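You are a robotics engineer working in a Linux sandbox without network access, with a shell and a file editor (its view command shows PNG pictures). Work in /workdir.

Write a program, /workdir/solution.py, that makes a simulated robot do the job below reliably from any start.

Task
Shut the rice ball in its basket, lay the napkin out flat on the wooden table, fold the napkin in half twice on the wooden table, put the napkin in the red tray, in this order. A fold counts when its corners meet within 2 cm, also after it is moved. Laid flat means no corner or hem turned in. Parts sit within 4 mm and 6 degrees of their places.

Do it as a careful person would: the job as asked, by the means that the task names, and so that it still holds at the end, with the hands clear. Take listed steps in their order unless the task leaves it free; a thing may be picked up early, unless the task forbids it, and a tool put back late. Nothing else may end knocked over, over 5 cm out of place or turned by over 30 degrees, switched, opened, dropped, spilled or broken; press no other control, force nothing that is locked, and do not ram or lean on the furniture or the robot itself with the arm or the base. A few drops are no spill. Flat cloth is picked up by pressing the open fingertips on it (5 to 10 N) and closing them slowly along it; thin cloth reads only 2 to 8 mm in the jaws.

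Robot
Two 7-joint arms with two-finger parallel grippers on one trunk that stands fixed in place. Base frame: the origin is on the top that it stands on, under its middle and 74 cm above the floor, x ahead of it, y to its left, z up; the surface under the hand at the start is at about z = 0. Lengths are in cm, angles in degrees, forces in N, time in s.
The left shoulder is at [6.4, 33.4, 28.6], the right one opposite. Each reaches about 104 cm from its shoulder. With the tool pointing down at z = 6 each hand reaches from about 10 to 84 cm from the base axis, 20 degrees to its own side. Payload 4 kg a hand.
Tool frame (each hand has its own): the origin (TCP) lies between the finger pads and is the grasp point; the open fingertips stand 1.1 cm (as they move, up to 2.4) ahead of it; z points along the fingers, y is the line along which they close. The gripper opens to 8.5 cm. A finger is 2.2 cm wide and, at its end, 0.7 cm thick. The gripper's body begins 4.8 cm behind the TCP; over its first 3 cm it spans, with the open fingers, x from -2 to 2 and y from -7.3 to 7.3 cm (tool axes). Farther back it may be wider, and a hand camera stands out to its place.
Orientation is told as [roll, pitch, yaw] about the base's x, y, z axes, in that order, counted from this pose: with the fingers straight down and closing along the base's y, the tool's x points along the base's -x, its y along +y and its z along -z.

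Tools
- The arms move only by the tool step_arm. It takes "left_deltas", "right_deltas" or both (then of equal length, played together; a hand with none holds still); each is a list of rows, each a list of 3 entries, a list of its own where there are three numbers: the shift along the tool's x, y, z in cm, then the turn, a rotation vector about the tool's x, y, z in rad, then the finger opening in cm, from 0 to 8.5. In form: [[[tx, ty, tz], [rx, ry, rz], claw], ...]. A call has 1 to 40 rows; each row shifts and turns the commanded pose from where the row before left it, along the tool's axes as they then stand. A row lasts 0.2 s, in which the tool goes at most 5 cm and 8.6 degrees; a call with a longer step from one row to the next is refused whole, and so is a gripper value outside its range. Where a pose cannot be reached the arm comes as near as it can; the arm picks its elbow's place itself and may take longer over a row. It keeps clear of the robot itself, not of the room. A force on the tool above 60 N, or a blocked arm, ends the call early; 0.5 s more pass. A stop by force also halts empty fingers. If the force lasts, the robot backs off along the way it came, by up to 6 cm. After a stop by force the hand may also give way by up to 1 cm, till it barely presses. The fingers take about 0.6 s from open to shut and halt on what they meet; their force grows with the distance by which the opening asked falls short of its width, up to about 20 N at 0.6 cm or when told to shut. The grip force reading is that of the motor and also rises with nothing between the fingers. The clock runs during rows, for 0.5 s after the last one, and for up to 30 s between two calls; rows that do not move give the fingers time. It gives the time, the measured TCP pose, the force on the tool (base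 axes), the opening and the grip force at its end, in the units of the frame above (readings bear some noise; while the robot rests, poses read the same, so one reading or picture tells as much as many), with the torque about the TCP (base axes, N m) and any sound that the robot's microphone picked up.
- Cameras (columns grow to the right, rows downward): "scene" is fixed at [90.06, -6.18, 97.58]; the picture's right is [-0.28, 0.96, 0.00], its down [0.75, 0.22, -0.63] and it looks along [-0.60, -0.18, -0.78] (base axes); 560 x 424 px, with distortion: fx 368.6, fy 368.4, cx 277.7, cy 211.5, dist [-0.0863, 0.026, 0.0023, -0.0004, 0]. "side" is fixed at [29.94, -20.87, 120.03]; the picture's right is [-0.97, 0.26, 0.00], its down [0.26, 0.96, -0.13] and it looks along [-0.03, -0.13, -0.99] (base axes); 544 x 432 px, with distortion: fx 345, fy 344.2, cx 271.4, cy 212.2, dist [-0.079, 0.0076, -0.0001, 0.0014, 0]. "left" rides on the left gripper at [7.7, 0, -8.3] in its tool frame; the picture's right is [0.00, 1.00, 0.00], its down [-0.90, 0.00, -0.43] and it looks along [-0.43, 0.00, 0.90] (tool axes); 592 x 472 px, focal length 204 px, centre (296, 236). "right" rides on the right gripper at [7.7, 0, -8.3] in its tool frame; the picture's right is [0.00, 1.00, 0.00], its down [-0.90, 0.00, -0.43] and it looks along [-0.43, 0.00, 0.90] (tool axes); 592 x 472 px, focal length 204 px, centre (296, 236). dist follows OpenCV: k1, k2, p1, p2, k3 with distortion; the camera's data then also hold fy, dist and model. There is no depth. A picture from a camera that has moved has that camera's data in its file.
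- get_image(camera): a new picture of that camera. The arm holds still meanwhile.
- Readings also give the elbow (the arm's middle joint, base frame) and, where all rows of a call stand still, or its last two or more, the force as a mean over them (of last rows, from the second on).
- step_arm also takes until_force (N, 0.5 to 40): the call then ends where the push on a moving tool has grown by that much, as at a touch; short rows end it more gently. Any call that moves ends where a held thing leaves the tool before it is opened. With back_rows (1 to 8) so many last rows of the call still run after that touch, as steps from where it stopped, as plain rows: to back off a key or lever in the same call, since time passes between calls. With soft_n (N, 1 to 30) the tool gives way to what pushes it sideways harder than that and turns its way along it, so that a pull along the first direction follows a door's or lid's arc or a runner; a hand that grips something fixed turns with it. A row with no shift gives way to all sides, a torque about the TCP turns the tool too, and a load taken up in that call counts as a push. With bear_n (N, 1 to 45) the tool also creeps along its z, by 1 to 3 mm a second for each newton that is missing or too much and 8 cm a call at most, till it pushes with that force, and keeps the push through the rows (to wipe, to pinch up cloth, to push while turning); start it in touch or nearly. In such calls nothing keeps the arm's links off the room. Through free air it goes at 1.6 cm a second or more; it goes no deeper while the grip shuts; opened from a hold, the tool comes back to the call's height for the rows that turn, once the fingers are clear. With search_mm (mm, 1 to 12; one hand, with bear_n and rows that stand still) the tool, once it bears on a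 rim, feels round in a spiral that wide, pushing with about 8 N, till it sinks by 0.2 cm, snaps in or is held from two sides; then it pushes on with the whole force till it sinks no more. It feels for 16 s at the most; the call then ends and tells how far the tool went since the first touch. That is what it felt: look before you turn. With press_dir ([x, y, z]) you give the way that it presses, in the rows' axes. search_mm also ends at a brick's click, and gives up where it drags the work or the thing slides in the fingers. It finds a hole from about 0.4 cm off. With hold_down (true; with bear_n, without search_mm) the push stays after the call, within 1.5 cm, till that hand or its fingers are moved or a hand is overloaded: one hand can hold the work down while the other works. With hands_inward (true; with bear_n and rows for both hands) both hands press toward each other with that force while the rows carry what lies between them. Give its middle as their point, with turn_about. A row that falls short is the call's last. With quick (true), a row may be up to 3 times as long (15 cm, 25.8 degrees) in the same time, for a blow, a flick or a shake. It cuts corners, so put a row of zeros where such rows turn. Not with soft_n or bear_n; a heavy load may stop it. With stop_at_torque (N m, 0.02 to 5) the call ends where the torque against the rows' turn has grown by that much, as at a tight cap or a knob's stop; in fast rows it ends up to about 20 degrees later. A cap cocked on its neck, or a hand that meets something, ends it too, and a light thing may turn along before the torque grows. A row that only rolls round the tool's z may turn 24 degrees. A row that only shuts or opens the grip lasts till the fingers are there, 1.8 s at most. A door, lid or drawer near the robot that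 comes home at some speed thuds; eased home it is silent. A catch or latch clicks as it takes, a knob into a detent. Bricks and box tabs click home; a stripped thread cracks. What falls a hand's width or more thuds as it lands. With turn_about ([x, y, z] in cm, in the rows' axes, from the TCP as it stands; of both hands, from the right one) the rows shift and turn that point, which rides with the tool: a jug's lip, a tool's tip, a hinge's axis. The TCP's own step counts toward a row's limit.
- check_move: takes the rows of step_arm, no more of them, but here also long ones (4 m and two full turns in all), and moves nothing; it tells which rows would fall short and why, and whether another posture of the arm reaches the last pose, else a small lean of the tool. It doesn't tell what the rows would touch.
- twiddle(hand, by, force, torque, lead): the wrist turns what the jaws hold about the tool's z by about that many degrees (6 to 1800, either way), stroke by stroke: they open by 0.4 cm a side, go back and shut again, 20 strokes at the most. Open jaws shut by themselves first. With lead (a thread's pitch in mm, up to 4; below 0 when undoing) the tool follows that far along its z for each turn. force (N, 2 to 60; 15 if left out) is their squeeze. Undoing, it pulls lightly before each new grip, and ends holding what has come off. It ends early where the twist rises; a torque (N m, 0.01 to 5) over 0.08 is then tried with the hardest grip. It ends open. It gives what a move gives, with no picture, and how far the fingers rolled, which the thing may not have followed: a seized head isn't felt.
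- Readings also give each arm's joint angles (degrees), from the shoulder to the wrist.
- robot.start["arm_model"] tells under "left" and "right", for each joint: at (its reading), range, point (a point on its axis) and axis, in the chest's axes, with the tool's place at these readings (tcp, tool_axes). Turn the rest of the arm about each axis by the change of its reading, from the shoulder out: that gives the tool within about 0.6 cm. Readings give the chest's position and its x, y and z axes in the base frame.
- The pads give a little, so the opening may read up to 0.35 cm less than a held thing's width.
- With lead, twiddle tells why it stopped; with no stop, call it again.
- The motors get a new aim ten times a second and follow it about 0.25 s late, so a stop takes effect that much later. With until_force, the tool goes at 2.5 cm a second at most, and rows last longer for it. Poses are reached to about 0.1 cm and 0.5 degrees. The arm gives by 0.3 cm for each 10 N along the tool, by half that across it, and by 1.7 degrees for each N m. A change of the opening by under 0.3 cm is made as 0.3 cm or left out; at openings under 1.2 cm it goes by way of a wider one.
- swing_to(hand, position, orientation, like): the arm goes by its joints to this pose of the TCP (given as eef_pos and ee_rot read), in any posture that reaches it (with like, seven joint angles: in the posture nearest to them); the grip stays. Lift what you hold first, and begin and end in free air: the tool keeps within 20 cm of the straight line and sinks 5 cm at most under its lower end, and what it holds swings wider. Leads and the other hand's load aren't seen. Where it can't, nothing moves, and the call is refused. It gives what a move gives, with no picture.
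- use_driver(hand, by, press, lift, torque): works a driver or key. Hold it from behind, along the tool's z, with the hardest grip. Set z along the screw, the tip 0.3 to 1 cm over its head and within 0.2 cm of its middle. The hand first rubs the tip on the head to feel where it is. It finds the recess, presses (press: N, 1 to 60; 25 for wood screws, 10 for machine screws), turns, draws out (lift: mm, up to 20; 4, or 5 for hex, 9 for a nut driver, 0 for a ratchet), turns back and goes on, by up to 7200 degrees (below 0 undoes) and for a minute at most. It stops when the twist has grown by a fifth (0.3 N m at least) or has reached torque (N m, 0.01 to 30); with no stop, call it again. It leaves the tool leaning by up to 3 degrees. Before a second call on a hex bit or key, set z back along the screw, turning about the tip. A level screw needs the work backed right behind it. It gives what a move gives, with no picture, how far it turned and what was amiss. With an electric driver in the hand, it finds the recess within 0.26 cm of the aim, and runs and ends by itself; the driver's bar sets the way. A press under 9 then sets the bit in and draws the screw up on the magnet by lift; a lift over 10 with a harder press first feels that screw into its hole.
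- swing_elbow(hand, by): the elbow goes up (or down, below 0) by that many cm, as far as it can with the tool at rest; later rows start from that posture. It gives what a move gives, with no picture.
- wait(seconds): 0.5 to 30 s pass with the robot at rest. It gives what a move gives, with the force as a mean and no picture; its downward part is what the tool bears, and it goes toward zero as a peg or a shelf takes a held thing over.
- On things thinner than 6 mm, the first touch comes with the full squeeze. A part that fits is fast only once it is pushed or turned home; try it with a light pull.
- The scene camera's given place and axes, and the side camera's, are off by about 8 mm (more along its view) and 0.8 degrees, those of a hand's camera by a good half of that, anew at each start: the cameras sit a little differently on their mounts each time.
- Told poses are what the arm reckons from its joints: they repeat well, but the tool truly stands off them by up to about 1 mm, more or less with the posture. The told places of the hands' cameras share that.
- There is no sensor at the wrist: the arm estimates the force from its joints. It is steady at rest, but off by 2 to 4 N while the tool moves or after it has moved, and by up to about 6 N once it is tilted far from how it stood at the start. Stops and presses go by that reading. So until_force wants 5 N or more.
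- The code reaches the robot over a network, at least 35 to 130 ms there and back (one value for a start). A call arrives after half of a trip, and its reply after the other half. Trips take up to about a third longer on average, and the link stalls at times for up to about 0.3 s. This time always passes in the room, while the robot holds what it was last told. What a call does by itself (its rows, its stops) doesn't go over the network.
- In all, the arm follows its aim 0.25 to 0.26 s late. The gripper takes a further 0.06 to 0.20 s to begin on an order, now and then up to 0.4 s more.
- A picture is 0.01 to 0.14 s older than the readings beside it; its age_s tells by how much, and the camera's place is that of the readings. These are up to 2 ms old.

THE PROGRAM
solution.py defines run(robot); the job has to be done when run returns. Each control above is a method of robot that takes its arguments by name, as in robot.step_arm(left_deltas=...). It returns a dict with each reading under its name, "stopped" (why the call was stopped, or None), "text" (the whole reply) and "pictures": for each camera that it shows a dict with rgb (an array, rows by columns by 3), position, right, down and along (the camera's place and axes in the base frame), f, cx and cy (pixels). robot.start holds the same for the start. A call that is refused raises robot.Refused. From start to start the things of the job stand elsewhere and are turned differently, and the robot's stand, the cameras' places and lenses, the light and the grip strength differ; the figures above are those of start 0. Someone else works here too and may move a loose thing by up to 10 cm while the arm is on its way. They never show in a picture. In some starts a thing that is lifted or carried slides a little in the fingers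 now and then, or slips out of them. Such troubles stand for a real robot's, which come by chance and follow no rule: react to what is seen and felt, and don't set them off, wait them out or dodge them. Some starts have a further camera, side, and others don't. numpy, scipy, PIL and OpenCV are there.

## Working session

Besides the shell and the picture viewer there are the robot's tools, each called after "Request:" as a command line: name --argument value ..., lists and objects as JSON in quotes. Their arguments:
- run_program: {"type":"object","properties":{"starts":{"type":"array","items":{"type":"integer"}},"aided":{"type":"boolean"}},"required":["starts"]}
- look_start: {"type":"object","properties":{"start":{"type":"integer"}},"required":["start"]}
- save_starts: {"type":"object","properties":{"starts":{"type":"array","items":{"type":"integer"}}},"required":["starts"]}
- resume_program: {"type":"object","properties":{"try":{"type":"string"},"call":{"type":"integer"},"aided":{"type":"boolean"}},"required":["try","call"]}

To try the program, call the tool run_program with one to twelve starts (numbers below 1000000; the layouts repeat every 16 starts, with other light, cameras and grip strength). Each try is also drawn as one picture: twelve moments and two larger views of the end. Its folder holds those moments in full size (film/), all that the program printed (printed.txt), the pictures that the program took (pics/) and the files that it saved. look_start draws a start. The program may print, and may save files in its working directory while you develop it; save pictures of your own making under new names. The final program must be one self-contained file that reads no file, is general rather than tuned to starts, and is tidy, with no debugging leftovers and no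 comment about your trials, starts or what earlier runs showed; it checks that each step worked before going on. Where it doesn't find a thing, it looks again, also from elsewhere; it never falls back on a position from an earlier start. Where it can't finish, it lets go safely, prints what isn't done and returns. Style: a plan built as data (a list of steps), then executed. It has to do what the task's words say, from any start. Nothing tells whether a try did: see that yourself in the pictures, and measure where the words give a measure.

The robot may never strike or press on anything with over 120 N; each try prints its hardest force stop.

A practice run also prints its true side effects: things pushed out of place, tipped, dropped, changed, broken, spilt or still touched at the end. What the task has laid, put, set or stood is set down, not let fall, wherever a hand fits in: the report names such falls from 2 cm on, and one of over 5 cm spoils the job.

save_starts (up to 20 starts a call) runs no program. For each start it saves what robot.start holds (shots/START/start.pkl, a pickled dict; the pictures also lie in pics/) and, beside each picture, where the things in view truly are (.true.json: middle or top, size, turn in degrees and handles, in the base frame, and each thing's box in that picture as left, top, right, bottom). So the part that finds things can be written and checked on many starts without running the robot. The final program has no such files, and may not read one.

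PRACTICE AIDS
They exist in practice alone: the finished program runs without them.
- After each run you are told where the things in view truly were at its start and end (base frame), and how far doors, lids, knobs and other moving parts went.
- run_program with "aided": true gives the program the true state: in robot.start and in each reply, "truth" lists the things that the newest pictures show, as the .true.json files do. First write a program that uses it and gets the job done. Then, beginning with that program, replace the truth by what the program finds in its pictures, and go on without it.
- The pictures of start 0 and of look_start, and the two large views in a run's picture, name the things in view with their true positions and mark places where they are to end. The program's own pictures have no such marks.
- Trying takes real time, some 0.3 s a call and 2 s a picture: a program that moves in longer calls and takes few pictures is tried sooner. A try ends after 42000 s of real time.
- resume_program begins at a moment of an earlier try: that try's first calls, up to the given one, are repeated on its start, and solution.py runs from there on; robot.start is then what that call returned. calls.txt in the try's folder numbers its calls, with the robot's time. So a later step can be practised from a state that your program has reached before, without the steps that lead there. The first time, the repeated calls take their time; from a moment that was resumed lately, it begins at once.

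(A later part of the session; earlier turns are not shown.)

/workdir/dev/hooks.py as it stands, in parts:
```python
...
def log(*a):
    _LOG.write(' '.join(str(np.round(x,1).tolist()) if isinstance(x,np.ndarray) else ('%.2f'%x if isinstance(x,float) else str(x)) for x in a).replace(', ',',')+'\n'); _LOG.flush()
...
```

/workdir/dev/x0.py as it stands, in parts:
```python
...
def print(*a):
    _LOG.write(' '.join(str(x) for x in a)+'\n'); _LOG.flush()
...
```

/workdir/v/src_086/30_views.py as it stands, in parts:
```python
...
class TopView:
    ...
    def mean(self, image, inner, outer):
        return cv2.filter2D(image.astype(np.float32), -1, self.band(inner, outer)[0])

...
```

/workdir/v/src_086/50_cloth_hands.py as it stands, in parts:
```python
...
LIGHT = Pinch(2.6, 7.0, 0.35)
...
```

Request:
run_program --starts '[226,227,228,229,230,231,232,233,234,235,236,237]' --aided true

```text
start 226: the program ran to its end; ended at 653 s after 336 calls; force stops 0; side effects: none; picture: runs/086_start226/film.png
truly, at the start (base frame, cm): rice basket middle [43.6, -55.7, 4.0], turned 107.0 degrees; sticky rice ball middle [36.9, -66.2, 2.2], turned 1.0 degrees; woven lid middle [37.5, -85.1, 3.6], turned 150.0 degrees; napkin middle [15.5, -86.2, 1.7], its own corners [[20.6, -82.9, 0.1], [25.5, -90.4, 0.8], [16.0, -95.5, 0.1], [3.2, -81.4, 0.1]], 33% lying open; wooden table top [16.5, -27.5, 0.0], turned -90.0 degrees; rice tray top [37.8, -6.6, 0.4], turned 113.0 degrees; rice board middle [45.8, -77.3, 0.5], turned 90.0 degrees; red tray middle [37.8, -6.6, 1.0], turned 113.0 degrees
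truly, at the end (base frame, cm): rice basket middle [50.7, -60.7, 4.0], turned 107.0 degrees; sticky rice ball middle [50.9, -60.9, 5.6], turned 4.0 degrees; woven lid middle [50.6, -60.7, 7.6], turned 146.0 degrees; napkin middle [39.5, -5.4, 0.7], its own corners [[44.0, 5.1, 0.5], [43.6, 3.9, 1.1], [44.7, 5.5, 0.7], [43.8, 5.1, 0.5]], 26% lying open; wooden table top [16.5, -27.5, 0.0], turned -90.0 degrees; rice tray top [37.8, -6.5, 0.4], turned 113.0 degrees; red tray middle [37.8, -6.5, 1.0], turned 113.0 degrees
Done.

start 227: the program ran to its end; ended at 847 s after 420 calls; force stops 0; side effects: none; picture: runs/086_start227/film.png
truly, at the start (base frame, cm): rice basket middle [45.6, -49.8, 4.0], turned -93.0 degrees; sticky rice ball middle [44.6, -64.0, 3.2], turned -109.0 degrees; woven lid middle [38.7, -77.8, 3.9], turned 124.0 degrees; napkin middle [20.2, -77.7, 1.7], its own corners [[24.9, -76.5, 0.1], [29.3, -81.7, 1.8], [21.9, -93.3, 0.1], [5.9, -72.1, 0.1]], 34% lying open; wooden table top [16.5, -22.5, 0.0], turned -90.0 degrees; rice tray top [35.6, 5.2, 0.4], turned 79.0 degrees; red tray middle [35.6, 5.2, 1.0], turned 79.0 degrees; rice board middle [41.5, -69.5, 0.5], turned 90.0 degrees
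truly, at the end (base frame, cm): rice basket middle [45.6, -49.8, 4.0], turned -93.0 degrees; sticky rice ball middle [45.7, -49.6, 5.6], turned -115.0 degrees; woven lid middle [45.5, -49.7, 7.6], turned 120.0 degrees; napkin middle [31.0, -15.4, 0.4], its own corners [[24.9, -6.2, 2.0], [22.5, -7.3, 0.1], [22.3, -7.7, 0.1], [25.0, -5.4, 0.1]], 26% lying open; wooden table top [16.5, -22.5, 0.0], turned -90.0 degrees; rice tray top [35.6, 5.3, 0.4], turned 79.0 degrees; red tray middle [35.6, 5.3, 1.0], turned 79.0 degrees; rice board middle [41.5, -69.5, 0.5], turned 90.0 degrees
Not done (dev: enough time): see that the tray is empty; slide the tray aside; lay the napkin out flat; see that the corner that will be on top lies flat; fold the napkin in half; slide the napkin's end over the table's edge; fold the napkin in half again; check both folds; turn the napkin's open side to the front; slide that side over the table's edge; bring the tray; put the napkin in the tray; slide the tray back.

start 228: the program ran to its end; ended at 871 s after 426 calls; force stops 0; side effects: none; picture: runs/086_start228/film.png
truly, at the start (base frame, cm): rice basket middle [45.1, -48.1, 4.0], turned -150.0 degrees; sticky rice ball middle [50.7, -67.6, 3.2], turned 161.0 degrees; woven lid middle [36.2, -75.2, 3.6], turned -65.0 degrees; napkin middle [14.9, -74.9, 1.8], its own corners [[19.9, -73.4, 0.1], [23.1, -81.4, 1.1], [11.8, -81.0, 0.1], [7.8, -62.1, 0.1]], 28% lying open; wooden table top [16.5, -22.5, 0.0], turned -90.0 degrees; rice tray top [36.0, -0.3, 0.4], turned 78.0 degrees; red tray middle [36.0, -0.3, 1.0], turned 78.0 degrees; rice board middle [46.0, -71.7, 0.5], turned 74.0 degrees
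truly, at the end (base frame, cm): rice basket middle [45.3, -48.1, 4.0], turned -150.0 degrees; sticky rice ball middle [45.3, -48.1, 5.6], turned 160.0 degrees; woven lid middle [45.1, -48.1, 7.6], turned -64.0 degrees; napkin middle [31.9, -26.8, 0.9], its own corners [[27.3, -18.7, 1.1], [26.1, -25.3, 1.0], [47.0, -34.1, 0.1], [46.4, -30.8, 1.6]], 29% lying open; wooden table top [16.5, -22.5, 0.0], turned -90.0 degrees; rice tray top [35.9, -0.4, 0.4], turned 79.0 degrees; red tray middle [35.9, -0.4, 1.0], turned 79.0 degrees; rice board middle [46.0, -71.7, 0.5], turned 74.0 degrees
Not done (dev: enough time): lay the napkin out flat; see that the corner that will be on top lies flat; fold the napkin in half; slide the napkin's end over the table's edge; fold the napkin in half again; check both folds; turn the napkin's open side to the front; slide that side over the table's edge; bring the tray; put the napkin in the tray; slide the tray back.

start 229: the program ran to its end; ended at 910 s after 474 calls; force stops 0; side effects: none; picture: runs/086_start229/film.png
truly, at the start (base frame, cm): rice basket middle [50.1, -52.0, 4.0], turned 79.0 degrees; sticky rice ball middle [44.7, -42.6, 2.2], turned 94.0 degrees; woven lid middle [44.7, -75.7, 4.0], turned -74.0 degrees; napkin middle [19.8, -77.2, 1.8], its own corners [[23.5, -72.8, 0.1], [30.3, -80.8, 1.0], [21.9, -85.2, 0.1], [5.3, -68.8, 0.1]], 34% lying open; wooden table top [16.5, -22.5, 0.0], turned -90.0 degrees; rice tray top [33.1, 2.3, 0.4], turned 67.0 degrees; rice board middle [43.1, -69.9, 0.5], turned 85.0 degrees; red tray middle [33.1, 2.3, 1.0], turned 67.0 degrees
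truly, at the end (base frame, cm): rice basket middle [50.1, -52.1, 4.0], turned 79.0 degrees; sticky rice ball middle [49.9, -52.0, 5.6], turned 94.0 degrees; woven lid middle [50.1, -52.2, 7.6], turned -74.0 degrees; napkin middle [25.1, -16.8, 0.9], its own corners [[15.2, -4.0, 0.7], [14.7, -3.2, 0.9], [34.4, -12.9, 0.1], [17.6, -32.7, 0.7]], 38% lying open; wooden table top [16.5, -22.5, 0.0], turned -90.0 degrees; rice tray top [33.3, 2.3, 0.4], turned 67.0 degrees; red tray middle [33.3, 2.3, 1.0], turned 67.0 degrees; rice board middle [43.1, -69.9, 0.5], turned 85.0 degrees
Not done (dev: enough time): lay the napkin out flat; see that the corner that will be on top lies flat; fold the napkin in half; slide the napkin's end over the table's edge; fold the napkin in half again; check both folds; turn the napkin's open side to the front; slide that side over the table's edge; bring the tray; put the napkin in the tray; slide the tray back.

start 230: the program ran to its end; ended at 827 s after 403 calls; force stops 0; side effects: none; picture: runs/086_start230/film.png
truly, at the start (base frame, cm): rice basket middle [46.8, -57.5, 4.0], turned 9.0 degrees; sticky rice ball middle [45.7, -91.1, 2.7], turned 2.0 degrees; woven lid middle [34.8, -87.5, 3.5], turned 172.0 degrees; napkin middle [17.7, -86.9, 1.8], its own corners [[21.9, -85.5, 0.1], [27.7, -91.3, 1.3], [16.7, -94.3, 0.1], [7.3, -73.9, 0.1]], 34% lying open; wooden table top [16.5, -27.5, 0.0], turned -90.0 degrees; rice tray top [37.0, -2.8, 0.4], turned 107.0 degrees; red tray middle [37.0, -2.8, 1.0], turned 107.0 degrees
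truly, at the end (base frame, cm): rice basket middle [46.9, -57.4, 4.0], turned 10.0 degrees; sticky rice ball middle [46.5, -56.6, 5.6], turned 1.0 degrees; woven lid middle [46.9, -57.4, 7.6], turned 172.0 degrees; napkin middle [37.2, -19.6, 0.9], its own corners [[55.9, -27.2, 0.1], [45.7, -13.2, 1.0], [22.2, -11.0, 1.7], [22.1, -29.1, 2.1]], 42% lying open; wooden table top [16.5, -27.5, 0.0], turned -90.0 degrees; rice tray top [37.0, -2.7, 0.4], turned 107.0 degrees; red tray middle [37.0, -2.7, 1.0], turned 107.0 degrees
Not done (dev: enough time): lay the napkin out flat; see that the corner that will be on top lies flat; fold the napkin in half; slide the napkin's end over the table's edge; fold the napkin in half again; check both folds; turn the napkin's open side to the front; slide that side over the table's edge; bring the tray; put the napkin in the tray; slide the tray back.

start 231: the program ran to its end; ended at 602 s after 299 calls; force stops 0; side effects: none; picture: runs/086_start231/film.png
truly, at the start (base frame, cm): rice basket middle [46.9, -50.3, 4.0], turned -159.0 degrees; sticky rice ball middle [43.5, -64.8, 3.2], turned -84.0 degrees; woven lid middle [37.4, -82.7, 3.6], turned 156.0 degrees; napkin middle [11.8, -75.6, 1.5], its own corners [[15.7, -74.7, 0.1], [19.5, -83.1, 0.9], [7.5, -87.1, 0.1], [5.0, -62.4, 0.1]], 31% lying open; wooden table top [16.5, -22.5, 0.0], turned -90.0 degrees; rice tray top [33.0, 5.8, 0.4], turned 71.0 degrees; rice board middle [44.2, -73.2, 0.5], turned 76.0 degrees; red tray middle [33.0, 5.8, 1.0], turned 71.0 degrees
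truly, at the end (base frame, cm): rice basket middle [46.8, -50.2, 4.0], turned -159.0 degrees; sticky rice ball middle [46.5, -49.9, 5.6], turned -83.0 degrees; woven lid middle [46.9, -50.1, 7.6], turned 145.0 degrees; napkin middle [34.0, 5.0, 0.7], its own corners [[44.4, 9.9, 0.5], [44.4, 11.2, 0.5], [44.0, 10.7, 1.1], [44.4, 10.4, 0.5]], 26% lying open; wooden table top [16.5, -22.5, 0.0], turned -90.0 degrees; rice tray top [32.8, 5.8, 0.4], turned 71.0 degrees; red tray middle [32.8, 5.8, 1.0], turned 71.0 degrees; rice board middle [44.2, -73.2, 0.5], turned 76.0 degrees
Done.

start 232: the program ran to its end; ended at 1001 s after 484 calls; force stops 0; side effects: none; picture: runs/086_start232/film.png
truly, at the start (base frame, cm): rice basket middle [43.1, -49.0, 4.0], turned 123.0 degrees; sticky rice ball middle [48.7, -63.7, 3.2], turned 20.0 degrees; woven lid middle [40.3, -83.8, 3.6], turned 51.0 degrees; napkin middle [21.2, -77.9, 1.6], its own corners [[25.7, -77.8, 0.1], [26.8, -87.9, 1.8], [17.1, -89.8, 0.1], [12.7, -62.8, 0.3]], 36% lying open; wooden table top [16.5, -22.5, 0.0], turned -90.0 degrees; rice tray top [35.8, 3.8, 0.4], turned 58.0 degrees; red tray middle [35.8, 3.8, 1.0], turned 58.0 degrees; rice board middle [43.4, -70.3, 0.5], turned 82.0 degrees
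truly, at the end (base frame, cm): rice basket middle [43.2, -49.0, 4.0], turned 123.0 degrees; sticky rice ball middle [43.0, -48.9, 5.6], turned 26.0 degrees; woven lid middle [43.2, -49.1, 7.6], turned 50.0 degrees; napkin middle [36.5, 3.1, 0.7], its own corners [[47.5, 5.0, 2.0], [46.5, 6.5, 1.6], [48.2, 4.7, 1.2], [48.4, 5.1, 1.3]], 27% lying open; wooden table top [16.5, -22.5, 0.0], turned -90.0 degrees; rice tray top [35.7, 3.7, 0.4], turned 58.0 degrees; red tray middle [35.7, 3.7, 1.0], turned 58.0 degrees; rice board middle [43.4, -70.4, 0.5], turned 82.0 degrees
Done.

start 233: the program ran to its end; ended at 868 s after 415 calls; force stops 0; side effects: none; picture: runs/086_start233/film.png
truly, at the start (base frame, cm): rice basket middle [47.6, -50.3, 4.0], turned 71.0 degrees; sticky rice ball middle [34.3, -62.6, 2.8], turned 140.0 degrees; woven lid middle [42.9, -81.6, 3.7], turned -61.0 degrees; napkin middle [22.9, -78.9, 1.9], its own corners [[25.2, -76.0, 0.1], [30.3, -81.4, 0.1], [21.2, -89.6, 0.1], [10.5, -69.2, 0.1]], 33% lying open; wooden table top [16.5, -22.5, 0.0], turned -90.0 degrees; rice tray top [39.4, 4.1, 0.4], turned 102.0 degrees; red tray middle [39.4, 4.1, 1.0], turned 102.0 degrees; rice board middle [41.2, -69.9, 0.5], turned 90.0 degrees
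truly, at the end (base frame, cm): rice basket middle [47.6, -50.3, 4.0], turned 71.0 degrees; sticky rice ball middle [48.5, -50.5, 5.6], turned 144.0 degrees; woven lid middle [47.5, -50.4, 7.6], turned -61.0 degrees; napkin middle [35.2, -16.4, 0.7], its own corners [[54.6, -29.3, 0.1], [45.3, -9.4, 0.2], [27.7, -2.9, 0.3], [20.1, -30.1, 0.1]], 55% lying open; wooden table top [16.5, -22.5, 0.0], turned -90.0 degrees; rice tray top [39.3, 3.9, 0.4], turned 101.0 degrees; red tray middle [39.3, 3.9, 1.0], turned 101.0 degrees; rice board middle [41.2, -69.9, 0.5], turned 90.0 degrees
Not done (dev: enough time): lay the napkin out flat; see that the corner that will be on top lies flat; fold the napkin in half; slide the napkin's end over the table's edge; fold the napkin in half again; check both folds; turn the napkin's open side to the front; slide that side over the table's edge; bring the tray; put the napkin in the tray; slide the tray back.

start 234: the program ran to its end; ended at 715 s after 349 calls; force stops 0; side effects: none; picture: runs/086_start234/film.png
truly, at the start (base frame, cm): rice basket middle [46.6, -53.7, 4.0], turned -172.0 degrees; sticky rice ball middle [38.7, -68.2, 2.3], turned -171.0 degrees; woven lid middle [38.1, -87.2, 3.6], turned -131.0 degrees; napkin middle [19.4, -83.9, 1.7], its own corners [[22.5, -81.3, 0.1], [30.0, -86.2, 1.6], [20.4, -93.1, 0.1], [5.0, -76.0, 0.1]], 32% lying open; wooden table top [16.5, -27.5, 0.0], turned -90.0 degrees; rice tray top [39.9, -0.4, 0.4], turned 92.0 degrees; red tray middle [39.9, -0.4, 1.0], turned 92.0 degrees
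truly, at the end (base frame, cm): rice basket middle [46.5, -53.6, 4.0], turned -172.0 degrees; sticky rice ball middle [46.9, -53.7, 5.6], turned -170.0 degrees; woven lid middle [46.5, -53.7, 7.6], turned -130.0 degrees; napkin middle [40.9, -0.2, 0.7], its own corners [[48.5, 8.7, 0.5], [49.3, 8.0, 0.9], [49.1, 8.7, 0.8], [48.2, 8.6, 0.8]], 26% lying open; wooden table top [16.5, -27.5, 0.0], turned -90.0 degrees; rice tray top [39.5, -0.2, 0.4], turned 92.0 degrees; red tray middle [39.5, -0.2, 1.0], turned 92.0 degrees
Done.

start 235: the program ran to its end; ended at 594 s after 284 calls; force stops 0; side effects: none; picture: runs/086_start235/film.png
truly, at the start (base frame, cm): rice basket middle [43.1, -51.7, 4.0], turned 162.0 degrees; sticky rice ball middle [46.4, -71.5, 2.2], turned 29.0 degrees; woven lid middle [33.0, -87.1, 3.6], turned -70.0 degrees; napkin middle [10.0, -80.6, 1.8], its own corners [[14.1, -78.3, 0.1], [18.7, -86.1, 0.8], [10.6, -91.1, 0.1], [-2.4, -70.8, 0.1]], 28% lying open; wooden table top [11.5, -27.5, 0.0], turned -90.0 degrees; rice tray top [31.5, -5.9, 0.4], turned 81.0 degrees; red tray middle [31.5, -5.9, 1.0], turned 81.0 degrees; rice board middle [38.7, -76.8, 0.5], turned 96.0 degrees
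truly, at the end (base frame, cm): rice basket middle [43.2, -51.6, 4.0], turned 162.0 degrees; sticky rice ball middle [43.2, -51.7, 5.6], turned 39.0 degrees; woven lid middle [43.2, -51.7, 7.6], turned -72.0 degrees; napkin middle [32.2, -6.0, 0.7], its own corners [[41.0, 0.9, 1.4], [41.8, 1.2, 1.0], [41.9, 0.4, 2.0], [40.0, 0.8, 0.4]], 26% lying open; wooden table top [11.5, -27.5, 0.0], turned -90.0 degrees; rice tray top [30.7, -6.0, 0.4], turned 82.0 degrees; red tray middle [30.7, -6.0, 1.0], turned 82.0 degrees
Done.

start 236: the program ran to its end; ended at 632 s after 317 calls; force stops 0; side effects: none; picture: runs/086_start236/film.png
truly, at the start (base frame, cm): rice basket middle [50.1, -47.3, 4.0], turned -20.0 degrees; sticky rice ball middle [38.7, -60.2, 2.9], turned 66.0 degrees; woven lid middle [41.2, -76.9, 3.6], turned 2.0 degrees; napkin middle [16.5, -79.9, 1.7], its own corners [[21.2, -77.9, 0.1], [23.5, -87.3, 1.8], [14.1, -89.0, 0.1], [4.7, -68.6, 0.4]], 31% lying open; wooden table top [16.5, -22.5, 0.0], turned -90.0 degrees; rice tray top [38.4, 3.4, 0.4], turned 89.0 degrees; red tray middle [38.4, 3.4, 1.0], turned 89.0 degrees; rice board middle [46.2, -66.9, 0.5], turned 96.0 degrees
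truly, at the end (base frame, cm): rice basket middle [50.3, -47.3, 4.0], turned -20.0 degrees; sticky rice ball middle [51.1, -47.3, 5.6], turned 64.0 degrees; woven lid middle [50.3, -47.3, 7.6], turned 2.0 degrees; napkin middle [38.7, 3.3, 0.7], its own corners [[47.3, 11.4, 0.5], [47.1, 12.4, 0.6], [46.8, 11.9, 1.4], [45.6, 10.3, 0.5]], 25% lying open; wooden table top [16.5, -22.5, 0.0], turned -90.0 degrees; rice tray top [38.0, 3.5, 0.4], turned 89.0 degrees; red tray middle [38.0, 3.5, 1.0], turned 89.0 degrees; rice board middle [46.2, -66.9, 0.5], turned 96.0 degrees
Done.

start 237: the program ran to its end; ended at 867 s after 429 calls; force stops 0; side effects: none; picture: runs/086_start237/film.png
truly, at the start (base frame, cm): rice basket middle [44.1, -49.5, 4.0], turned 44.0 degrees; sticky rice ball middle [35.6, -70.7, 2.2], turned 14.0 degrees; woven lid middle [48.5, -80.7, 3.7], turned -70.0 degrees; napkin middle [17.0, -73.2, 1.7], its own corners [[20.6, -71.5, 0.1], [27.1, -75.1, 1.2], [15.2, -84.8, 0.1], [4.3, -62.5, 0.1]], 33% lying open; wooden table top [16.5, -22.5, 0.0], turned -90.0 degrees; rice tray top [35.5, 1.9, 0.4], turned 101.0 degrees; red tray middle [35.5, 1.9, 1.0], turned 101.0 degrees; rice board middle [45.5, -70.0, 0.5], turned 90.0 degrees
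truly, at the end (base frame, cm): rice basket middle [44.2, -49.5, 4.0], turned 44.0 degrees; sticky rice ball middle [44.2, -49.3, 5.6], turned 9.0 degrees; woven lid middle [44.3, -49.6, 7.6], turned -61.0 degrees; napkin middle [44.2, -15.5, 1.2], its own corners [[49.9, -8.4, 2.1], [29.3, -12.5, 0.7], [47.1, -20.5, 1.8], [51.7, -18.8, 1.3]], 33% lying open; wooden table top [16.5, -22.5, 0.0], turned -90.0 degrees; rice tray top [35.6, 1.8, 0.4], turned 100.0 degrees; red tray middle [35.6, 1.8, 1.0], turned 100.0 degrees; rice board middle [45.4, -70.0, 0.5], turned 90.0 degrees
Not done (dev: enough time): lay the napkin out flat; see that the corner that will be on top lies flat; fold the napkin in half; slide the napkin's end over the table's edge; fold the napkin in half again; check both folds; turn the napkin's open side to the front; slide that side over the table's edge; bring the tray; put the napkin in the tray; slide the tray back.
```

```bash
cd /workdir; cat > dev/t54.py <<'E'
import sys,re,glob
ab=dict(lay_out='L',choose_top_corner='C',fold_once='F1',slide_to_edge='S',fold_again='F2',check_folds='K',turn_square='T',square_to_edge='E',put_in_tray='P')
for run in sys.argv[1:]:
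  for f in sorted(glob.glob('runs/%s*/log.txt'%run)):
    o=[]
    for l in open(f):
        w=l.split()
        if w[0]=='STEP' and w[1] in ab: o.append(ab[w[1]]+('+' if w[2]=='True' else '-'))
        elif w[0]=='ST' and w[1] in('free','shoved','tray'): o.append(w[1][0]+w[2].split('/')[0])
        elif w[:2]==['MARK','ironed']: o.append('i')
        elif w[:2]==['MARK','brushed']: o.append('b')
        elif w[:3]==['MARK','corner','(1,-1)']: o.append('c')
    print(f[14:17],' '.join(o))
E
python3 dev/t54.py 086
```

```text
226 L- b L- i L+ c C+ F1+ S+ f2.3 F2+ K+ s2.1 T+ s2.1 s2.1 E+ t2.0 P+
227 L- L+ c C+ F1+ S+ f18.3 F2+ K- L- L- L+ c C+ b F1+ S+ f34.9 F2- S+ f3.8 F2+ K-
228 L- i b L- i L+ c C+ F1+ S+ f34.2 F2- S+ f2.6 F2+ b K- L- L- L- L-
229 b b L- L+ c C+ b F1- L- L- i L+ c i c C+ b F1- L- L-
230 L- L+ c C+ F1+ S+ f1.7 F2+ K- L- L+ c C+ F1+ S+ f34.3 F2- S+ f2.4 F2+ K- L- L-
231 L+ c C+ F1+ S+ f1.0 F2+ K+ s1.0 T+ s1.1 E+ t1.3 P+
232 L- L- L- L- L- L- L- i b L- i i L+ c C+ F1+ S+ f31.8 F2- S+ f2.1 F2+ K+ s2.0 T+ s2.2 E+ t2.4 P+
233 L- L+ c C+ F1+ S+ f33.9 F2- S+ f2.1 F2+ b K- L- L- L- L- L- L-
234 L+ c C+ b F1- L- L- L+ c C+ F1+ S+ f1.1 F2+ K+ s1.2 T+ s1.2 s1.3 E+ t1.3 P+
235 L+ c C+ F1+ S+ f2.0 F2+ K+ s1.6 T+ s2.3 s2.6 E+ t2.6 P+
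236 L- i b L+ c c C+ F1+ S+ f1.3 F2+ K+ s1.2 T+ s1.8 E+ t2.6 P+
237 L- L- L- L+ c C+ F1+ S+ f34.6 F2- S+ f1.6 F2+ K- L- L- L- L- L-
```

```bash
cd /workdir && for s in 226 227 228 230 231 235; do echo == $s; grep -A9 "ST slid" runs/086_start$s/log.txt | grep "rel\|PINCH\|ST slid" | head -8 | cut -c1-190; done
```

```text
== 226
   ST slid 34.8/34.7 (-17.2 0.1|1.6) (17.2 -0.0|-1.4) (17.3 1.2|-1.5) (-17.4 -0.1|1.3) o0.50 t1.6
   MARK rel closing l c1 [-0.1,1.2,-3.3] l c2 [-0.2,1.3,-4.6]
   PINCH [0.21,0.21]
   MARK rel held l c1 [1.2,0.0,-1.2] l c2 [-0.3,-0.0,-3.3]
   ST slid 2.1/1.8 (0.0 -0.1|-1.3) (-0.1 -1.0|-0.3) (1.0 0.4|-1.4) (-0.2 0.1|-1.2) o0.27 t1.5
   MARK rel closing l c0 [-0.4,1.2,-3.7] l c1 [-0.1,0.2,-3.2] l c2 [-0.8,1.3,-3.7] l c3 [-0.2,1.3,-3.8]
   PINCH [0.32,0.59]
   MARK rel held l c0 [-1.1,0.0,-1.7] l c1 [-0.6,-0.1,-0.9] l c2 [-2.2,-0.1,-2.5] l c3 [-0.8,0.0,-1.9]
== 227
   ST slid 34.0/33.9 (-16.4 -0.0|0.1) (-17.1 0.0|0.5) (16.9 0.8|-2.0) (16.5 -0.1|-2.1) o0.48 t1.1
   MARK rel closing l c2 [1.0,1.3,-3.8] l c3 [1.0,1.3,-3.2]
   PINCH [0.17,0.24]
   MARK rel held l c2 [-2.3,0.0,-0.6] l c3 [-0.7,1.6,1.7]
   ST slid 34.8/34.6 (-17.3 -0.9|1.9) (17.3 0.4|-0.3) (17.2 0.1|-2.2) (-17.2 -0.1|0.1) o0.49 t1.9
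   MARK rel closing l c1 [-0.3,0.7,-5.4] l c2 [-0.4,1.3,-3.5]
   PINCH [0.24,0.0]
   MARK rel held l c1 [0.3,0.4,-4.8] l c2 [-0.7,0.1,-2.4]
== 228
   ST slid 34.7/34.7 (-17.2 -0.0|0.1) (-16.7 0.1|0.2) (17.5 0.7|-1.3) (16.7 -1.1|-0.5) o0.49 t1.4
   MARK rel closing l c2 [0.6,1.6,-4.9] l c3 [1.2,0.4,-3.2]
   PINCH [0.0,0.19]
   MARK rel held l c2 [-0.4,2.1,1.2] l c3 [-0.2,0.7,2.6]
   ST slid 35.0/35.0 (-17.2 1.2|0.1) (-16.7 1.2|0.4) (17.8 -1.2|-0.3) (16.6 -3.0|-0.1) o0.50 t1.5
   MARK rel closing l c2 [0.4,1.5,-5.2] l c3 [1.2,0.6,-3.3]
   PINCH [0.19,0.16]
   MARK rel held l c2 [-0.2,-0.0,-2.7] l c3 [0.9,-0.0,-0.9]
== 230
   ST slid 35.7/35.7 (18.2 0.1|-0.1) (17.2 -0.1|-1.5) (-17.5 -0.3|0.4) (-17.2 0.2|0.1) o0.51 t1.4
   MARK rel closing l c0 [-0.1,0.5,-5.0] l c1 [0.4,1.1,-3.0]
   PINCH [0.21,0.21]
   MARK rel held l c0 [0.1,-0.1,-3.0] l c1 [0.7,0.0,-2.5]
   ST slid 35.1/35.1 (17.4 0.5|-1.2) (17.3 0.0|-1.6) (-17.7 -0.4|0.4) (-17.3 -0.1|0.4) o0.48 t1.4
   MARK rel closing l c0 [0.3,1.3,-3.7] l c1 [-0.1,1.4,-3.0]
   PINCH [0.0,0.21]
   MARK rel held l c0 [-0.7,1.6,1.1] l c1 [-0.2,1.9,1.8]
== 231
   ST slid 35.6/35.6 (-17.2 -0.1|0.2) (18.0 0.2|-0.3) (17.2 0.1|-0.9) (-17.6 -1.1|0.1) o0.50 t1.3
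   MARK rel closing l c1 [-0.1,1.2,-4.7] l c2 [0.5,1.4,-4.1]
   PINCH [0.19,0.25]
   MARK rel held l c1 [-1.0,-0.0,-1.9] l c2 [-0.3,0.0,-1.3]
   ST slid 1.1/1.1 (0.4 -0.5|-1.1) (-0.0 0.5|-0.9) (0.0 0.1|-0.2) (-0.5 -0.1|-0.9) o0.25 t1.5
   MARK rel closing l c0 [-0.3,1.3,-3.8] l c1 [0.5,1.5,-4.3] l c2 [0.2,0.5,-4.9] l c3 [0.5,1.3,-4.2]
   PINCH [0.37,0.4]
   MARK rel held l c0 [-0.8,0.1,-1.6] l c1 [-0.3,-0.0,-2.9] l c2 [-0.1,-0.1,-2.5] l c3 [0.1,0.2,-2.1]
== 235
   ST slid 35.6/35.6 (-17.1 -0.9|1.8) (17.6 0.7|0.4) (17.0 0.5|0.0) (-18.0 -0.6|0.1) o0.51 t1.8
   MARK rel closing l c1 [0.6,1.4,-5.2] l c2 [1.2,1.5,-4.7]
   PINCH [0.19,0.19]
   MARK rel held l c1 [0.4,0.0,-3.2] l c2 [0.8,0.0,-2.6]
   ST slid 2.6/2.4 (-0.3 -0.1|-0.9) (0.3 0.4|-1.9) (1.2 -0.5|-0.5) (-1.1 0.2|-1.4) o0.26 t1.6
   MARK rel closing l c0 [0.0,1.1,-4.4] l c1 [-0.0,1.4,-3.5] l c2 [-1.2,0.6,-4.6] l c3 [1.5,1.3,-3.2]
   PINCH [0.3,0.61]
   MARK rel held l c0 [-0.2,0.1,-2.6] l c1 [-0.9,0.1,-3.4] l c2 [-1.4,-0.1,-2.7] l c3 [1.2,0.1,-1.4]
```

```bash
cd /workdir && grep -m1 -A14 "ST slid" runs/086_start228/log.txt | grep "^#\|abs" | sed 's/ el\[[^]]*\] j7=[-0-9]*//g' | cut -c1-210; echo; for s in 217 220 221 222; do grep -m1 "rel held" runs/085_start$s/log.txt | cut -c1-160; done
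```

```text
   MARK abs [[23.6,-2.2,0.1],[24.1,-2.1,0.2],[58.3,-1.5,-1.3],[57.5,-3.3,-0.5]]
#264 t=514.7 step_ L [58.6,-5.0,0.0] [-60,0,-11] g7.56/0 F[1,2,3] R [58.4,-16.4,-0.0] [60,0,13] g7.53/0 F[-1,-3,4] 
#265 t=516.5 step_ L [58.5,-4.9,0.8] [-60,0,-11] g2.81/0 F[3,1,4] R [58.4,-16.4,0.8] [60,0,13] g2.75/0 F[-2,-4,4] 
#266 t=519.1 step_ L [58.7,-1.9,1.3] [-60,0,-11] g0.89/0 F[1,0,2] R [58.7,-19.5,1.2] [60,0,13] g0.68/1 F[-4,-2,3] 
#267 t=520.7 step_ L [58.7,-1.9,1.3] [-60,0,-11] g0.00/19 F[1,0,2] R [58.7,-19.4,1.4] [60,0,13] g0.19/20 F[-3,-1,7] 
   MARK abs [[24.5,-1.9,0.1],[25.1,-1.8,0.3],[58.7,-4.0,-2.3],[58.1,-5.9,-1.8]]
#268 t=522.1 step_ L [58.7,-1.9,1.8] [-60,0,-11] g1.67/0 F[2,2,3] R [58.7,-19.5,1.7] [60,0,13] g1.73/0 F[-3,-2,3] 
#269 t=525.5 step_ L [58.6,3.2,11.8] [-60,0,-11] g1.67/0 F[2,0,1] R [58.7,-24.6,11.8] [60,0,12] g1.73/0 F[-1,-2,4] 

   MARK rel held l c2 [-0.2,0.0,-2.5] l c3 [-0.4,0.0,-0.9]
   MARK rel held l c1 [-0.7,0.0,-1.6] l c2 [0.6,0.1,-0.1]
   MARK rel held l c1 [-0.3,0.0,-1.8] l c2 [-0.5,-0.1,-2.3]
   MARK rel held l c0 [-0.3,-0.0,-1.4] l c1 [-0.7,-0.0,-2.4]
```

```bash
cd /workdir && for s in 228 229 230 232 233 234 237; do python3 dev/t45.py 086_start$s | cut -c1-150; done
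```

```text
== 086_start228
130 lay F Q P[0.27] A0.92 P[0.16] T41.8 laid0.55 D0.92 P[0.16] T32.3 laid0.85 a0.92/0.89[1.6,0.7,0.2,4.8] 3.94 a0.94/0.91[0.3,4.3,2.2,0.3] 3.20
177 lay F H[8,-14,-1,8]fwd P[0.19,0.19] T31.5 laid0.89 a0.95/0.93[1.8,0.8,1.2,-0.0] 1.61 a0.99/0.96[0.4,1.1,-0.0,1.1] 1.33 a1.00/0.97[-0.1,1.5,0.4,0.1
222 lay T H[1,7,8,8]comb P[0.19,0.16] T33.1 laid0.91 a0.98/0.95[-0.1,0.4,0.2,1.6] 1.89 a1.00/0.98[-0.1,0.4,0.3,1.5] 1.55 a1.01/0.99[-0.1,0.5,0.3,1.0] 
342 lay F Q P[0.0] a0.26/0.27
363 lay F Q P[0.35] A0.42 a0.18/0.18
383 lay F Q P[0.57] A0.32 a0.14/0.15
413 lay F Q P[0.32] A0.91 P[0.43] T35.6 laid0.28 a0.29/0.29
== 086_start229
150 lay F Q P[0.9] A0.30 P[0.96] T41.8 laid0.53 D0.92 P[0.16] T31.2 laid0.86 a0.96/0.93[2.4,-0.1,2.0,-0.2] 1.76 a0.97/0.94[2.0,-0.2,3.7,-0.1] 2.66 a0.
174 lay T H[6,8,6,8]comb P[0.16,0.16] T32.8 laid0.95 a1.01/0.99[-0.1,0.1,0.9,-0.1] 0.44 a1.02/1.00[0.1,0.2,0.9,-0.1] 0.50
221 lay F Q P[0.0] a0.52/0.51
261 lay F Q P[0.45] A0.88 P[1.02] T32.0 laid0.35 D0.88 P[0.19] T33.2 laid0.46 a0.49/0.48
327 lay T Q P[0.35] A0.39 P[0.16] T33.2 laid0.37 D0.79 P[0.16] T33.0 laid0.91 a0.95/0.93[0.1,2.4,0.8,0.1] 0.90 a0.99/0.96[0.9,0.3,0.1,0.1] 0.39 a1.00/
366 cho T a0.99/0.96[0.1,1.0,0.0,0.1] 0.37 a1.00/0.97[0.0,0.1,0.2,1.0] 0.35 a1.01/0.99[0.1,1.0,0.1,0.1] 0.24 a1.01/0.99[0.0,0.1,0.1,1.0] 0.26
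418 lay F Q P[0.03] a0.50/0.49
458 lay F Q P[0.48] A0.10 P[0.26] T28.3 laid0.28 D0.86 P[0.16] T32.3 laid0.42 a0.46/0.45
== 086_start230
115 lay F Q P[0.21] A0.90 P[0.21] T42.0 laid0.27 D0.94 P[0.17] T32.3 laid0.82 a0.89/0.86[-0.0,0.4,2.5,-0.2] 2.84
140 lay T H[8,7,-3,8]comb P[0.17,0.17] T33.1 laid0.94 a0.98/0.96[1.0,0.0,-0.1,0.6] 0.88 a1.01/0.98[0.0,-0.1,0.3,0.7] 0.41
212 lay F Q P[0.0] a0.27/0.26
261 lay T Q P[0.17] A0.92 P[0.17] T32.0 laid0.46 D0.94 P[0.17] T32.0 laid0.93 a0.97/0.95[-0.3,0.3,-0.0,0.7] 1.00 a1.01/0.99[0.3,-0.0,0.6,0.1] 0.18
353 lay F Q P[0.0] a0.26/0.26
391 lay F Q P[0.17] A0.67 P[0.17] T28.2 laid0.41 D0.91 P[0.17] T32.7 laid0.79 a0.84/0.82
== 086_start232
115 lay F Q P[0.21] A0.29 P[0.16] T41.9 laid0.40 D0.53 P[0.21] T26.4 laid0.68 a0.71/0.70
131 lay F H[2,3,4,7]comb P[0.23,0.16] T32.3 laid0.84 a0.88/0.86
153 lay F H[8,4,4,9]fwd P[0.16,0.16] T33.1 laid0.84 a0.90/0.88 a0.93/0.92
170 lay F H[8,8,6,7]comb P[0.23,0.23] T32.4 laid0.83 a0.88/0.85
192 lay F H[6,8,8,7]fwd P[0.16,0.16] T33.1 laid0.84 a0.91/0.87 a0.93/0.90
209 lay F H[8,8,8,6]comb P[0.23,0.23] T32.6 laid0.83 a0.89/0.86
243 lay F H[5,8,8,6]fwd P[0.16,0.16] T33.1 laid0.87 a0.91/0.89[2.3,0.0,0.3,2.6] 2.71 a0.99/0.97[0.4,0.2,0.2,2.9] 2.14 a0.99/0.97[0.4,0.2,0.2,2.9] 2.33
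294 lay F H[-5,8,8,7]comb P[0.16,0.21] T31.6 laid0.88 a0.93/0.90 a0.97/0.94[2.6,0.3,1.7,0.0] 2.87 a0.98/0.95[-0.0,2.8,0.2,1.0] 2.92 a0.99/0.95[0.3,0.6
338 lay T H[9,8,6,4]comb P[0.16,0.16] T33.1 laid0.92 a0.98/0.96[2.4,0.9,-0.1,0.8] 1.67 a1.02/0.99[1.6,0.0,0.8,0.4] 0.97 a1.02/0.99[0.9,-0.0,1.0,0.5] 0
== 086_start233
114 lay F Q P[0.21] A0.91 P[0.21] T41.9 laid0.30 D0.92 P[0.15] T32.2 laid0.80 a0.87/0.85
139 lay T H[7,7,4,3]comb P[0.15,0.15] T33.1 laid0.94 a0.98/0.96[1.1,-0.0,0.1,0.8] 1.00 a1.01/0.99[0.1,0.1,0.3,0.7] 0.55
254 lay F Q P[0.0] a0.26/0.26
285 lay F Q P[0.27] A0.43 P[0.24] T28.7 laid0.27 D- a0.26/0.31
320 lay F Q P[0.27] A0.19 P[0.24] T25.1 laid0.17 D- a0.19/0.19
350 lay F Q P[0.27] A0.44 P[0.24] T34.5 laid0.28 D- a0.29/0.29
365 lay F Q P[0.21] A0.36 a0.20/0.21
403 lay F Q P[0.36] A0.40 P[0.21] T37.3 laid0.33 D0.47 P[0.21] T32.4 laid0.77 a0.82/0.79[1.3,3.7,4.5,-0.2] 4.97
== 086_start234
124 lay T Q P[0.23] A0.88 P[0.2] T38.6 laid0.48 D0.86 P[0.2] T32.3 laid0.88 a0.94/0.91[0.4,1.0,0.2,0.2] 1.60 a0.99/0.96[0.2,-0.1,0.5,0.2] 0.42
168 lay F Q P[0.0] a0.51/0.50
196 lay F Q P[0.2] A0.65 P[0.2] T32.5 laid0.65 D- a0.74/0.70
218 lay T H[8,4,4,8]comb P[0.16,0.16] T33.1 laid0.91 a0.97/0.94[0.2,0.7,-0.1,0.6] 1.06 a1.01/0.99[-0.1,0.6,0.3,0.4] 0.32
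== 086_start237
117 lay F Q P[1.04] A0.87 P[0.16] T42.0 laid0.31 D0.81 P[0.16] T28.3 laid0.71 a0.76/0.73
142 lay F H[3,1,8,8]comb P[0.21,0.16] T32.7 laid0.86 a0.92/0.89[0.2,1.3,1.6,1.5] 1.82 a0.94/0.91[1.8,0.1,1.4,1.6] 1.81
170 lay F H[1,6,3,2]comb P[0.21,0.16] T31.1 laid0.84 a0.91/0.87[1.4,1.5,-0.1,0.6] 1.88 a0.93/0.91[1.2,1.5,1.5,0.4] 1.76
202 lay T H[5,3,2,6]comb P[0.16,0.16] T31.6 laid0.88 a0.98/0.96[-0.3,0.2,0.5,0.9] 1.44 a1.00/0.98[0.0,0.2,0.6,1.0] 1.21 a1.01/0.99[0.2,0.5,0.6,0.0] 0.
303 lay F Q P[0.16] a0.26/0.26
323 lay F Q P[0.52] A0.71 a0.17/0.17
345 lay F Q P[0.23] a0.15/0.14
367 lay F Q P[0.52] a0.14/0.14
416 lay F Q P[0.16] A0.84 P[0.16] T35.2 laid0.48 D0.41 P[0.0] P[0.0] a0.51/0.50
```

```bash
cd /workdir && for s in 226 227 228 229 230 231 232 233 234 235 236 237; do echo == $s; grep -h "MARK corner\|MARK size\|ST strip" runs/086_start$s/log.txt | sed 's/   MARK //; s/ST strip.*/strip/; s/corner //; s/hue //; s/steep //' | tr '\n' ';' | cut -c1-640; echo; done
```

```text
== 226
(1,-1) -0.02 0.01 [[0.2,-0.1,0.1]];   strip;(1,1) 0.11 0.09 [[-0.8,-0.9,0.2],[0.2,0.2,0.1]];(-1,1) 0.13 0.05 [[0.3,-0.2,1.6],[0.1,-0.4,1.3]];size (-1,1) [17.6,18.2] peek [0.0,0.5];(-1,1) 0.03 0.02 [[1.1,-0.5,0.3],[2.0,-1.2,0.9],[0.2,0.2,0.8],[0.9,-0.8,0.2]];size (1,1) [18.1,17.7] peek [0.2,0.2];(1,1) -0.02 0.02 [[-0.7,-0.5,0.2],[-1.2,-1.5,0.8],[0.2,-0.0,0.5],[-0.9,-0.3,0.1]];

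== 227
(1,-1) 0.02 0.06 [[-0.1,0.2,0.6]];   strip;(1,1) -0.03 0.01 [[0.2,0.1,0.1],[0.3,-0.7,0.1]];(-1,1) 0.02 0.10 [[0.4,-0.1,0.1],[-0.3,-0.0,0.5]];(1,-1) -0.04 0.00 [[-0.0,0.1,0.1]];   strip;(1,1) 0.02 0.03 [[0.3,0.1,0.5],[0.9,-0.2,0.9]];(-1,1) 1.07 0.25 [[0.9,-1.9,2.1],[0.7,-0.2,0.1]];(-1,1) 0.03 0.02 [[0.6,-1.0,1.9],[0.8,-0.3,0.1]];

== 228
(1,-1) -0.00 0.01 [[-0.2,0.4,0.1]];   strip;(1,1) -0.10 0.01 [[-0.0,0.1,0.6],[-1.1,-1.8,0.6]];(-1,1) 0.02 0.05 [[-0.3,-0.0,0.1],[0.3,0.1,0.2]];size (-1,1) [17.7,18.1] peek [0.8,0.4];(-1,1) 0.12 0.16 [[-1.2,-0.3,0.1],[-1.0,-0.2,0.1],[0.2,0.6,0.5],[1.2,-1.3,0.5]];size (-1,1) [17.7,18.0] peek [0.9,0.3];(-1,1) 0.12 0.18 [[-1.1,-0.5,0.1],[-0.9,-0.4,0.1],[0.2,0.4,0.3],[1.3,-1.5,0.5]];

== 229
(1,-1) -0.03 0.01 [[0.0,-0.1,0.4]];   strip;(1,1) 0.12 0.14 [[-0.6,-1.2,0.9],[-0.2,-0.1,0.3]];(1,1) 0.13 0.25 [[-0.2,-0.2,0.2],[-0.2,-0.0,0.1]];(1,-1) 1.25 0.43 [[-0.3,0.7,1.4]];(1,-1) -0.01 0.01 [[0.0,0.0,0.3]];   strip;(1,1) -0.06 0.01 [[-0.1,-0.1,1.2],[-0.4,-0.3,0.1]];(-1,1) 0.05 0.42 [[-0.6,-0.6,0.1],[0.9,-0.6,0.2]];(-1,1) 0.27 0.63 [[-0.6,-0.8,0.1],[1.2,-1.3,0.2]];

== 230
(1,-1) -0.01 0.03 [[0.0,-0.2,0.8]];   strip;(1,1) -0.01 0.02 [[0.0,-0.3,1.2],[0.1,-0.6,0.1]];(-1,1) 0.04 0.07 [[-0.1,-0.6,0.3],[0.1,-0.1,0.1]];size (-1,1) [17.8,18.7] peek [0.3,0.3];(1,-1) -0.01 0.03 [[-0.2,-0.1,0.1]];   strip;(1,1) -0.00 0.02 [[0.1,-0.2,0.5],[0.3,-0.7,0.5]];(-1,1) 0.05 0.10 [[-0.1,-0.3,0.2],[0.3,-0.0,0.3]];

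== 231
(1,-1) 0.00 0.00 [[0.3,-0.5,0.3]];   strip;(1,1) -0.01 0.02 [[-0.1,-0.3,0.9],[-0.5,-0.5,0.3]];(-1,1) 0.00 0.01 [[0.0,-0.1,0.2],[-0.5,-1.2,0.1]];size (-1,1) [17.6,17.9] peek [0.1,0.7];(-1,1) 0.02 0.02 [[0.9,0.6,0.2],[-0.0,0.2,0.1],[0.3,-0.1,0.7],[0.5,-0.2,0.1]];size (1,1) [17.8,17.7] peek [0.5,0.2];(1,1) -0.06 0.04 [[0.7,-1.0,0.2],[0.4,-0.1,0.1],[0.1,-0.5,0.7],[-0.1,-0.6,0.1]];

== 232
(1,-1) 0.08 0.04 [[-0.1,0.1,0.9]];   strip;(1,1) 0.00 0.04 [[0.4,-0.3,0.1],[-0.2,-0.3,0.2]];(-1,1) 0.05 0.05 [[0.5,-0.5,1.8],[0.4,-0.9,1.6]];size (-1,1) [17.3,17.7] peek [0.3,0.2];(-1,1) 0.18 0.05 [[0.1,-0.2,1.9],[-0.6,-1.9,1.3],[-0.2,0.1,1.0],[-0.7,-0.1,1.2]];size (1,1) [17.7,17.2] peek [0.2,0.4];(1,1) 0.24 0.04 [[-0.2,-0.2,1.9],[-1.9,0.3,1.3],[0.1,0.1,1.0],[-0.2,0.5,1.2]];

== 233
(1,-1) -0.01 0.02 [[0.1,0.0,0.7]];   strip;(1,1) -0.00 0.02 [[0.2,0.0,0.1],[0.5,-0.1,0.1]];(-1,1) 0.02 0.04 [[0.1,-0.0,0.3],[0.1,0.3,0.2]];size (-1,1) [17.8,18.3] peek [0.2,0.4];(-1,1) -0.74 0.58 [[0.7,0.2,0.6],[1.7,-1.5,1.4],[0.3,-0.9,0.1],[0.3,-0.8,0.1]];size (-1,1) [17.8,18.3] peek [0.1,0.3];(-1,1) 0.01 0.45 [[0.6,0.1,0.5],[0.7,-0.4,1.5],[0.2,-1.0,0.1],[0.3,-0.8,0.1]];

== 234
(1,-1) -0.10 0.01 [[-0.1,-0.5,1.0]];   strip;(1,1) 0.04 0.33 [[-0.0,-0.6,0.1],[-0.6,-0.4,0.1]];(1,1) 0.11 0.22 [[-0.5,-0.4,0.1],[-0.3,0.1,0.1]];(1,-1) -0.03 0.03 [[-0.2,-0.5,0.1]];   strip;(1,1) -0.04 0.02 [[-0.1,-0.5,0.2],[-0.1,0.0,0.3]];(-1,1) -0.04 0.07 [[-0.8,-0.3,0.1],[0.2,-1.1,1.5]];size (-1,1) [17.6,18.2] peek [0.2,0.6];(-1,1) 0.00 0.03 [[-0.2,-0.3,0.1],[0.0,0.2,0.5],[-0.1,0.6,0.4],[0.1,-0.5,0.3]];size (1,1) [18.1,17.8] peek [0.2,0.3];(1,1) 0.02 0.02 [[-0.7,0.5,0.1],[0.3,-0.1,0.4],[0.2,0.4,0.4],[-0.9,0.2,0.3]];

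== 235
(1,-1) -0.01 0.01 [[0.5,-0.8,1.1]];   strip;(1,1) -0.01 0.03 [[0.0,0.2,0.8],[-0.5,-0.0,0.1]];(-1,1) 0.12 0.01 [[0.3,-0.4,1.8],[-0.5,0.0,0.1]];size (-1,1) [17.6,18.5] peek [0.0,0.6];(-1,1) 0.02 0.01 [[-0.1,-0.0,0.2],[-0.6,1.2,0.1],[0.0,0.5,1.9],[-0.5,-0.2,0.1]];size (1,1) [18.4,17.8] peek [0.3,0.3];(1,1) 0.02 0.02 [[-0.4,0.0,0.1],[0.7,0.8,0.1],[0.3,0.0,1.3],[-0.7,0.5,0.1]];

== 236
(1,-1) 0.45 0.48 [[-0.7,0.8,2.0]];(1,-1) -0.02 0.01 [[0.1,-0.4,0.4]];   strip;(1,1) -0.02 0.02 [[0.1,0.3,0.4],[0.1,-0.2,0.1]];(-1,1) 0.02 0.02 [[0.3,-0.1,1.4],[0.0,-0.4,0.1]];size (-1,1) [17.6,18.0] peek [-0.0,0.7];(-1,1) 0.00 0.01 [[1.0,0.6,0.1],[0.1,0.7,0.1],[0.4,0.1,1.1],[0.9,0.1,0.1]];size (1,1) [17.9,17.7] peek [0.6,-0.0];(1,1) -0.01 0.02 [[0.7,-0.8,0.1],[0.8,-0.0,0.1],[0.2,-0.4,1.1],[0.2,-0.7,0.1]];

== 237
(1,-1) -0.01 0.01 [[0.1,0.0,0.1]];   strip;(1,1) -0.04 0.02 [[0.2,-0.1,0.1],[-0.1,0.0,0.5]];(-1,1) 0.02 0.02 [[-0.5,0.0,0.1],[-0.1,0.0,0.2]];
```

```bash
cd /workdir
cat > dev/t55.py <<'E'
import sys,re,glob,numpy as np
def st(l): return np.array([[float(x) for x in m] for m in re.findall(r'\((\S+) (\S+)\|(\S+)\)',l)])
R=[]
for run in sys.argv[1:]:
  for f in sorted(glob.glob('runs/%s_*/log.txt'%run)):
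    r=None; nl=0
    for l in open(f):
        if l.startswith('   NAP v'): lastc=np.array(eval(l.split()[2])); top=float(l.split()[-1])
        if l.startswith('   SHORT'): sh=max(eval(l.split()[1]))
        if l.startswith('STEP lay_out'): nl+=1
        if l.startswith('STEP lay_out True') or l.startswith('STEP choose_top_corner True'):
            d=lastc[:,:2]-lastc[:,:2].mean(0); L=[int(np.argmax(d@s)) for s in ((-1,-1),(-1,1),(1,1),(1,-1))]; r=dict(n=f[6:8]+f[14:17],L=L,z=lastc[L,2],sh=sh,top=top,nl=nl)
        m=re.match(r'   ST (strip|slid|free)',l)
        if m and r is not None and m[1] not in r:
            r[m[1]]=st(l)[L]
            if m[1]=='free':
                c=r['free']; r['sp']=max(np.linalg.norm(a-b) for a in c for b in c); r['sp2']=max(np.linalg.norm((a-b)[:2]) for a in c for b in c)
                if r['sp']<10: R.append(r)
def table(name,key,edges):
    print(name,' | '.join('%s..%s: %d/%d (2D %d)'%(a,b,sum(r['sp']<2 for r in S),len(S),sum(r['sp2']<2 for r in S)) for a,b in zip(edges,edges[1:]) for S in [[r for r in R if a<=key(r)<b]]))
if __name__=='__main__':
    table('max z',lambda r:r['z'].max(),(0,.85,1.25,1.55,9))
    for k in range(4): table('z layer %d'%(k+1),lambda r:r['z'][k],(0,.35,.85,1.25,9))
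    table('shortfall',lambda r:r['sh'],(-1,.45,.65,.85,9))
    table('layings',lambda r:r['nl'],(1,2,3,4,6,99))
    table('strip rear gap',lambda r:np.linalg.norm(r['slid'][0]-r['slid'][1]),(0,.6,1.1,1.6,9))
    table('strip rear z',lambda r:r['slid'][:2,2].max(),(0,.6,1.1,1.6,9))
    table('strip front gap',lambda r:np.linalg.norm(r['strip'][2]-r['strip'][3]),(0,.6,1.1,1.6,9))
E
python3 dev/t55.py 070 071 072 073 075 076 085 086
```

```text
max z 0..0.85: 11/13 (2D 11) | 0.85..1.25: 14/21 (2D 16) | 1.25..1.55: 7/16 (2D 10) | 1.55..9: 13/19 (2D 13)
z layer 1 0..0.35: 24/32 (2D 26) | 0.35..0.85: 6/12 (2D 7) | 0.85..1.25: 5/5 (2D 5) | 1.25..9: 10/20 (2D 12)
z layer 2 0..0.35: 18/24 (2D 19) | 0.35..0.85: 10/18 (2D 11) | 0.85..1.25: 9/15 (2D 11) | 1.25..9: 8/12 (2D 9)
z layer 3 0..0.35: 33/48 (2D 37) | 0.35..0.85: 5/10 (2D 6) | 0.85..1.25: 3/7 (2D 3) | 1.25..9: 4/4 (2D 4)
z layer 4 0..0.35: 32/45 (2D 33) | 0.35..0.85: 9/11 (2D 9) | 0.85..1.25: 4/10 (2D 7) | 1.25..9: 0/3 (2D 1)
shortfall -1..0.45: 15/24 (2D 18) | 0.45..0.65: 21/29 (2D 23) | 0.65..0.85: 6/12 (2D 6) | 0.85..9: 3/4 (2D 3)
layings 1..2: 19/27 (2D 22) | 2..3: 10/13 (2D 10) | 3..4: 5/9 (2D 6) | 4..6: 8/11 (2D 9) | 6..99: 3/9 (2D 3)
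strip rear gap 0..0.6: 9/13 (2D 10) | 0.6..1.1: 20/30 (2D 22) | 1.1..1.6: 11/14 (2D 12) | 1.6..9: 5/12 (2D 6)
strip rear z 0..0.6: 16/23 (2D 17) | 0.6..1.1: 11/17 (2D 12) | 1.1..1.6: 8/13 (2D 10) | 1.6..9: 10/16 (2D 11)
strip front gap 0..0.6: 26/30 (2D 28) | 0.6..1.1: 8/17 (2D 11) | 1.1..1.6: 7/12 (2D 7) | 1.6..9: 4/10 (2D 4)
```

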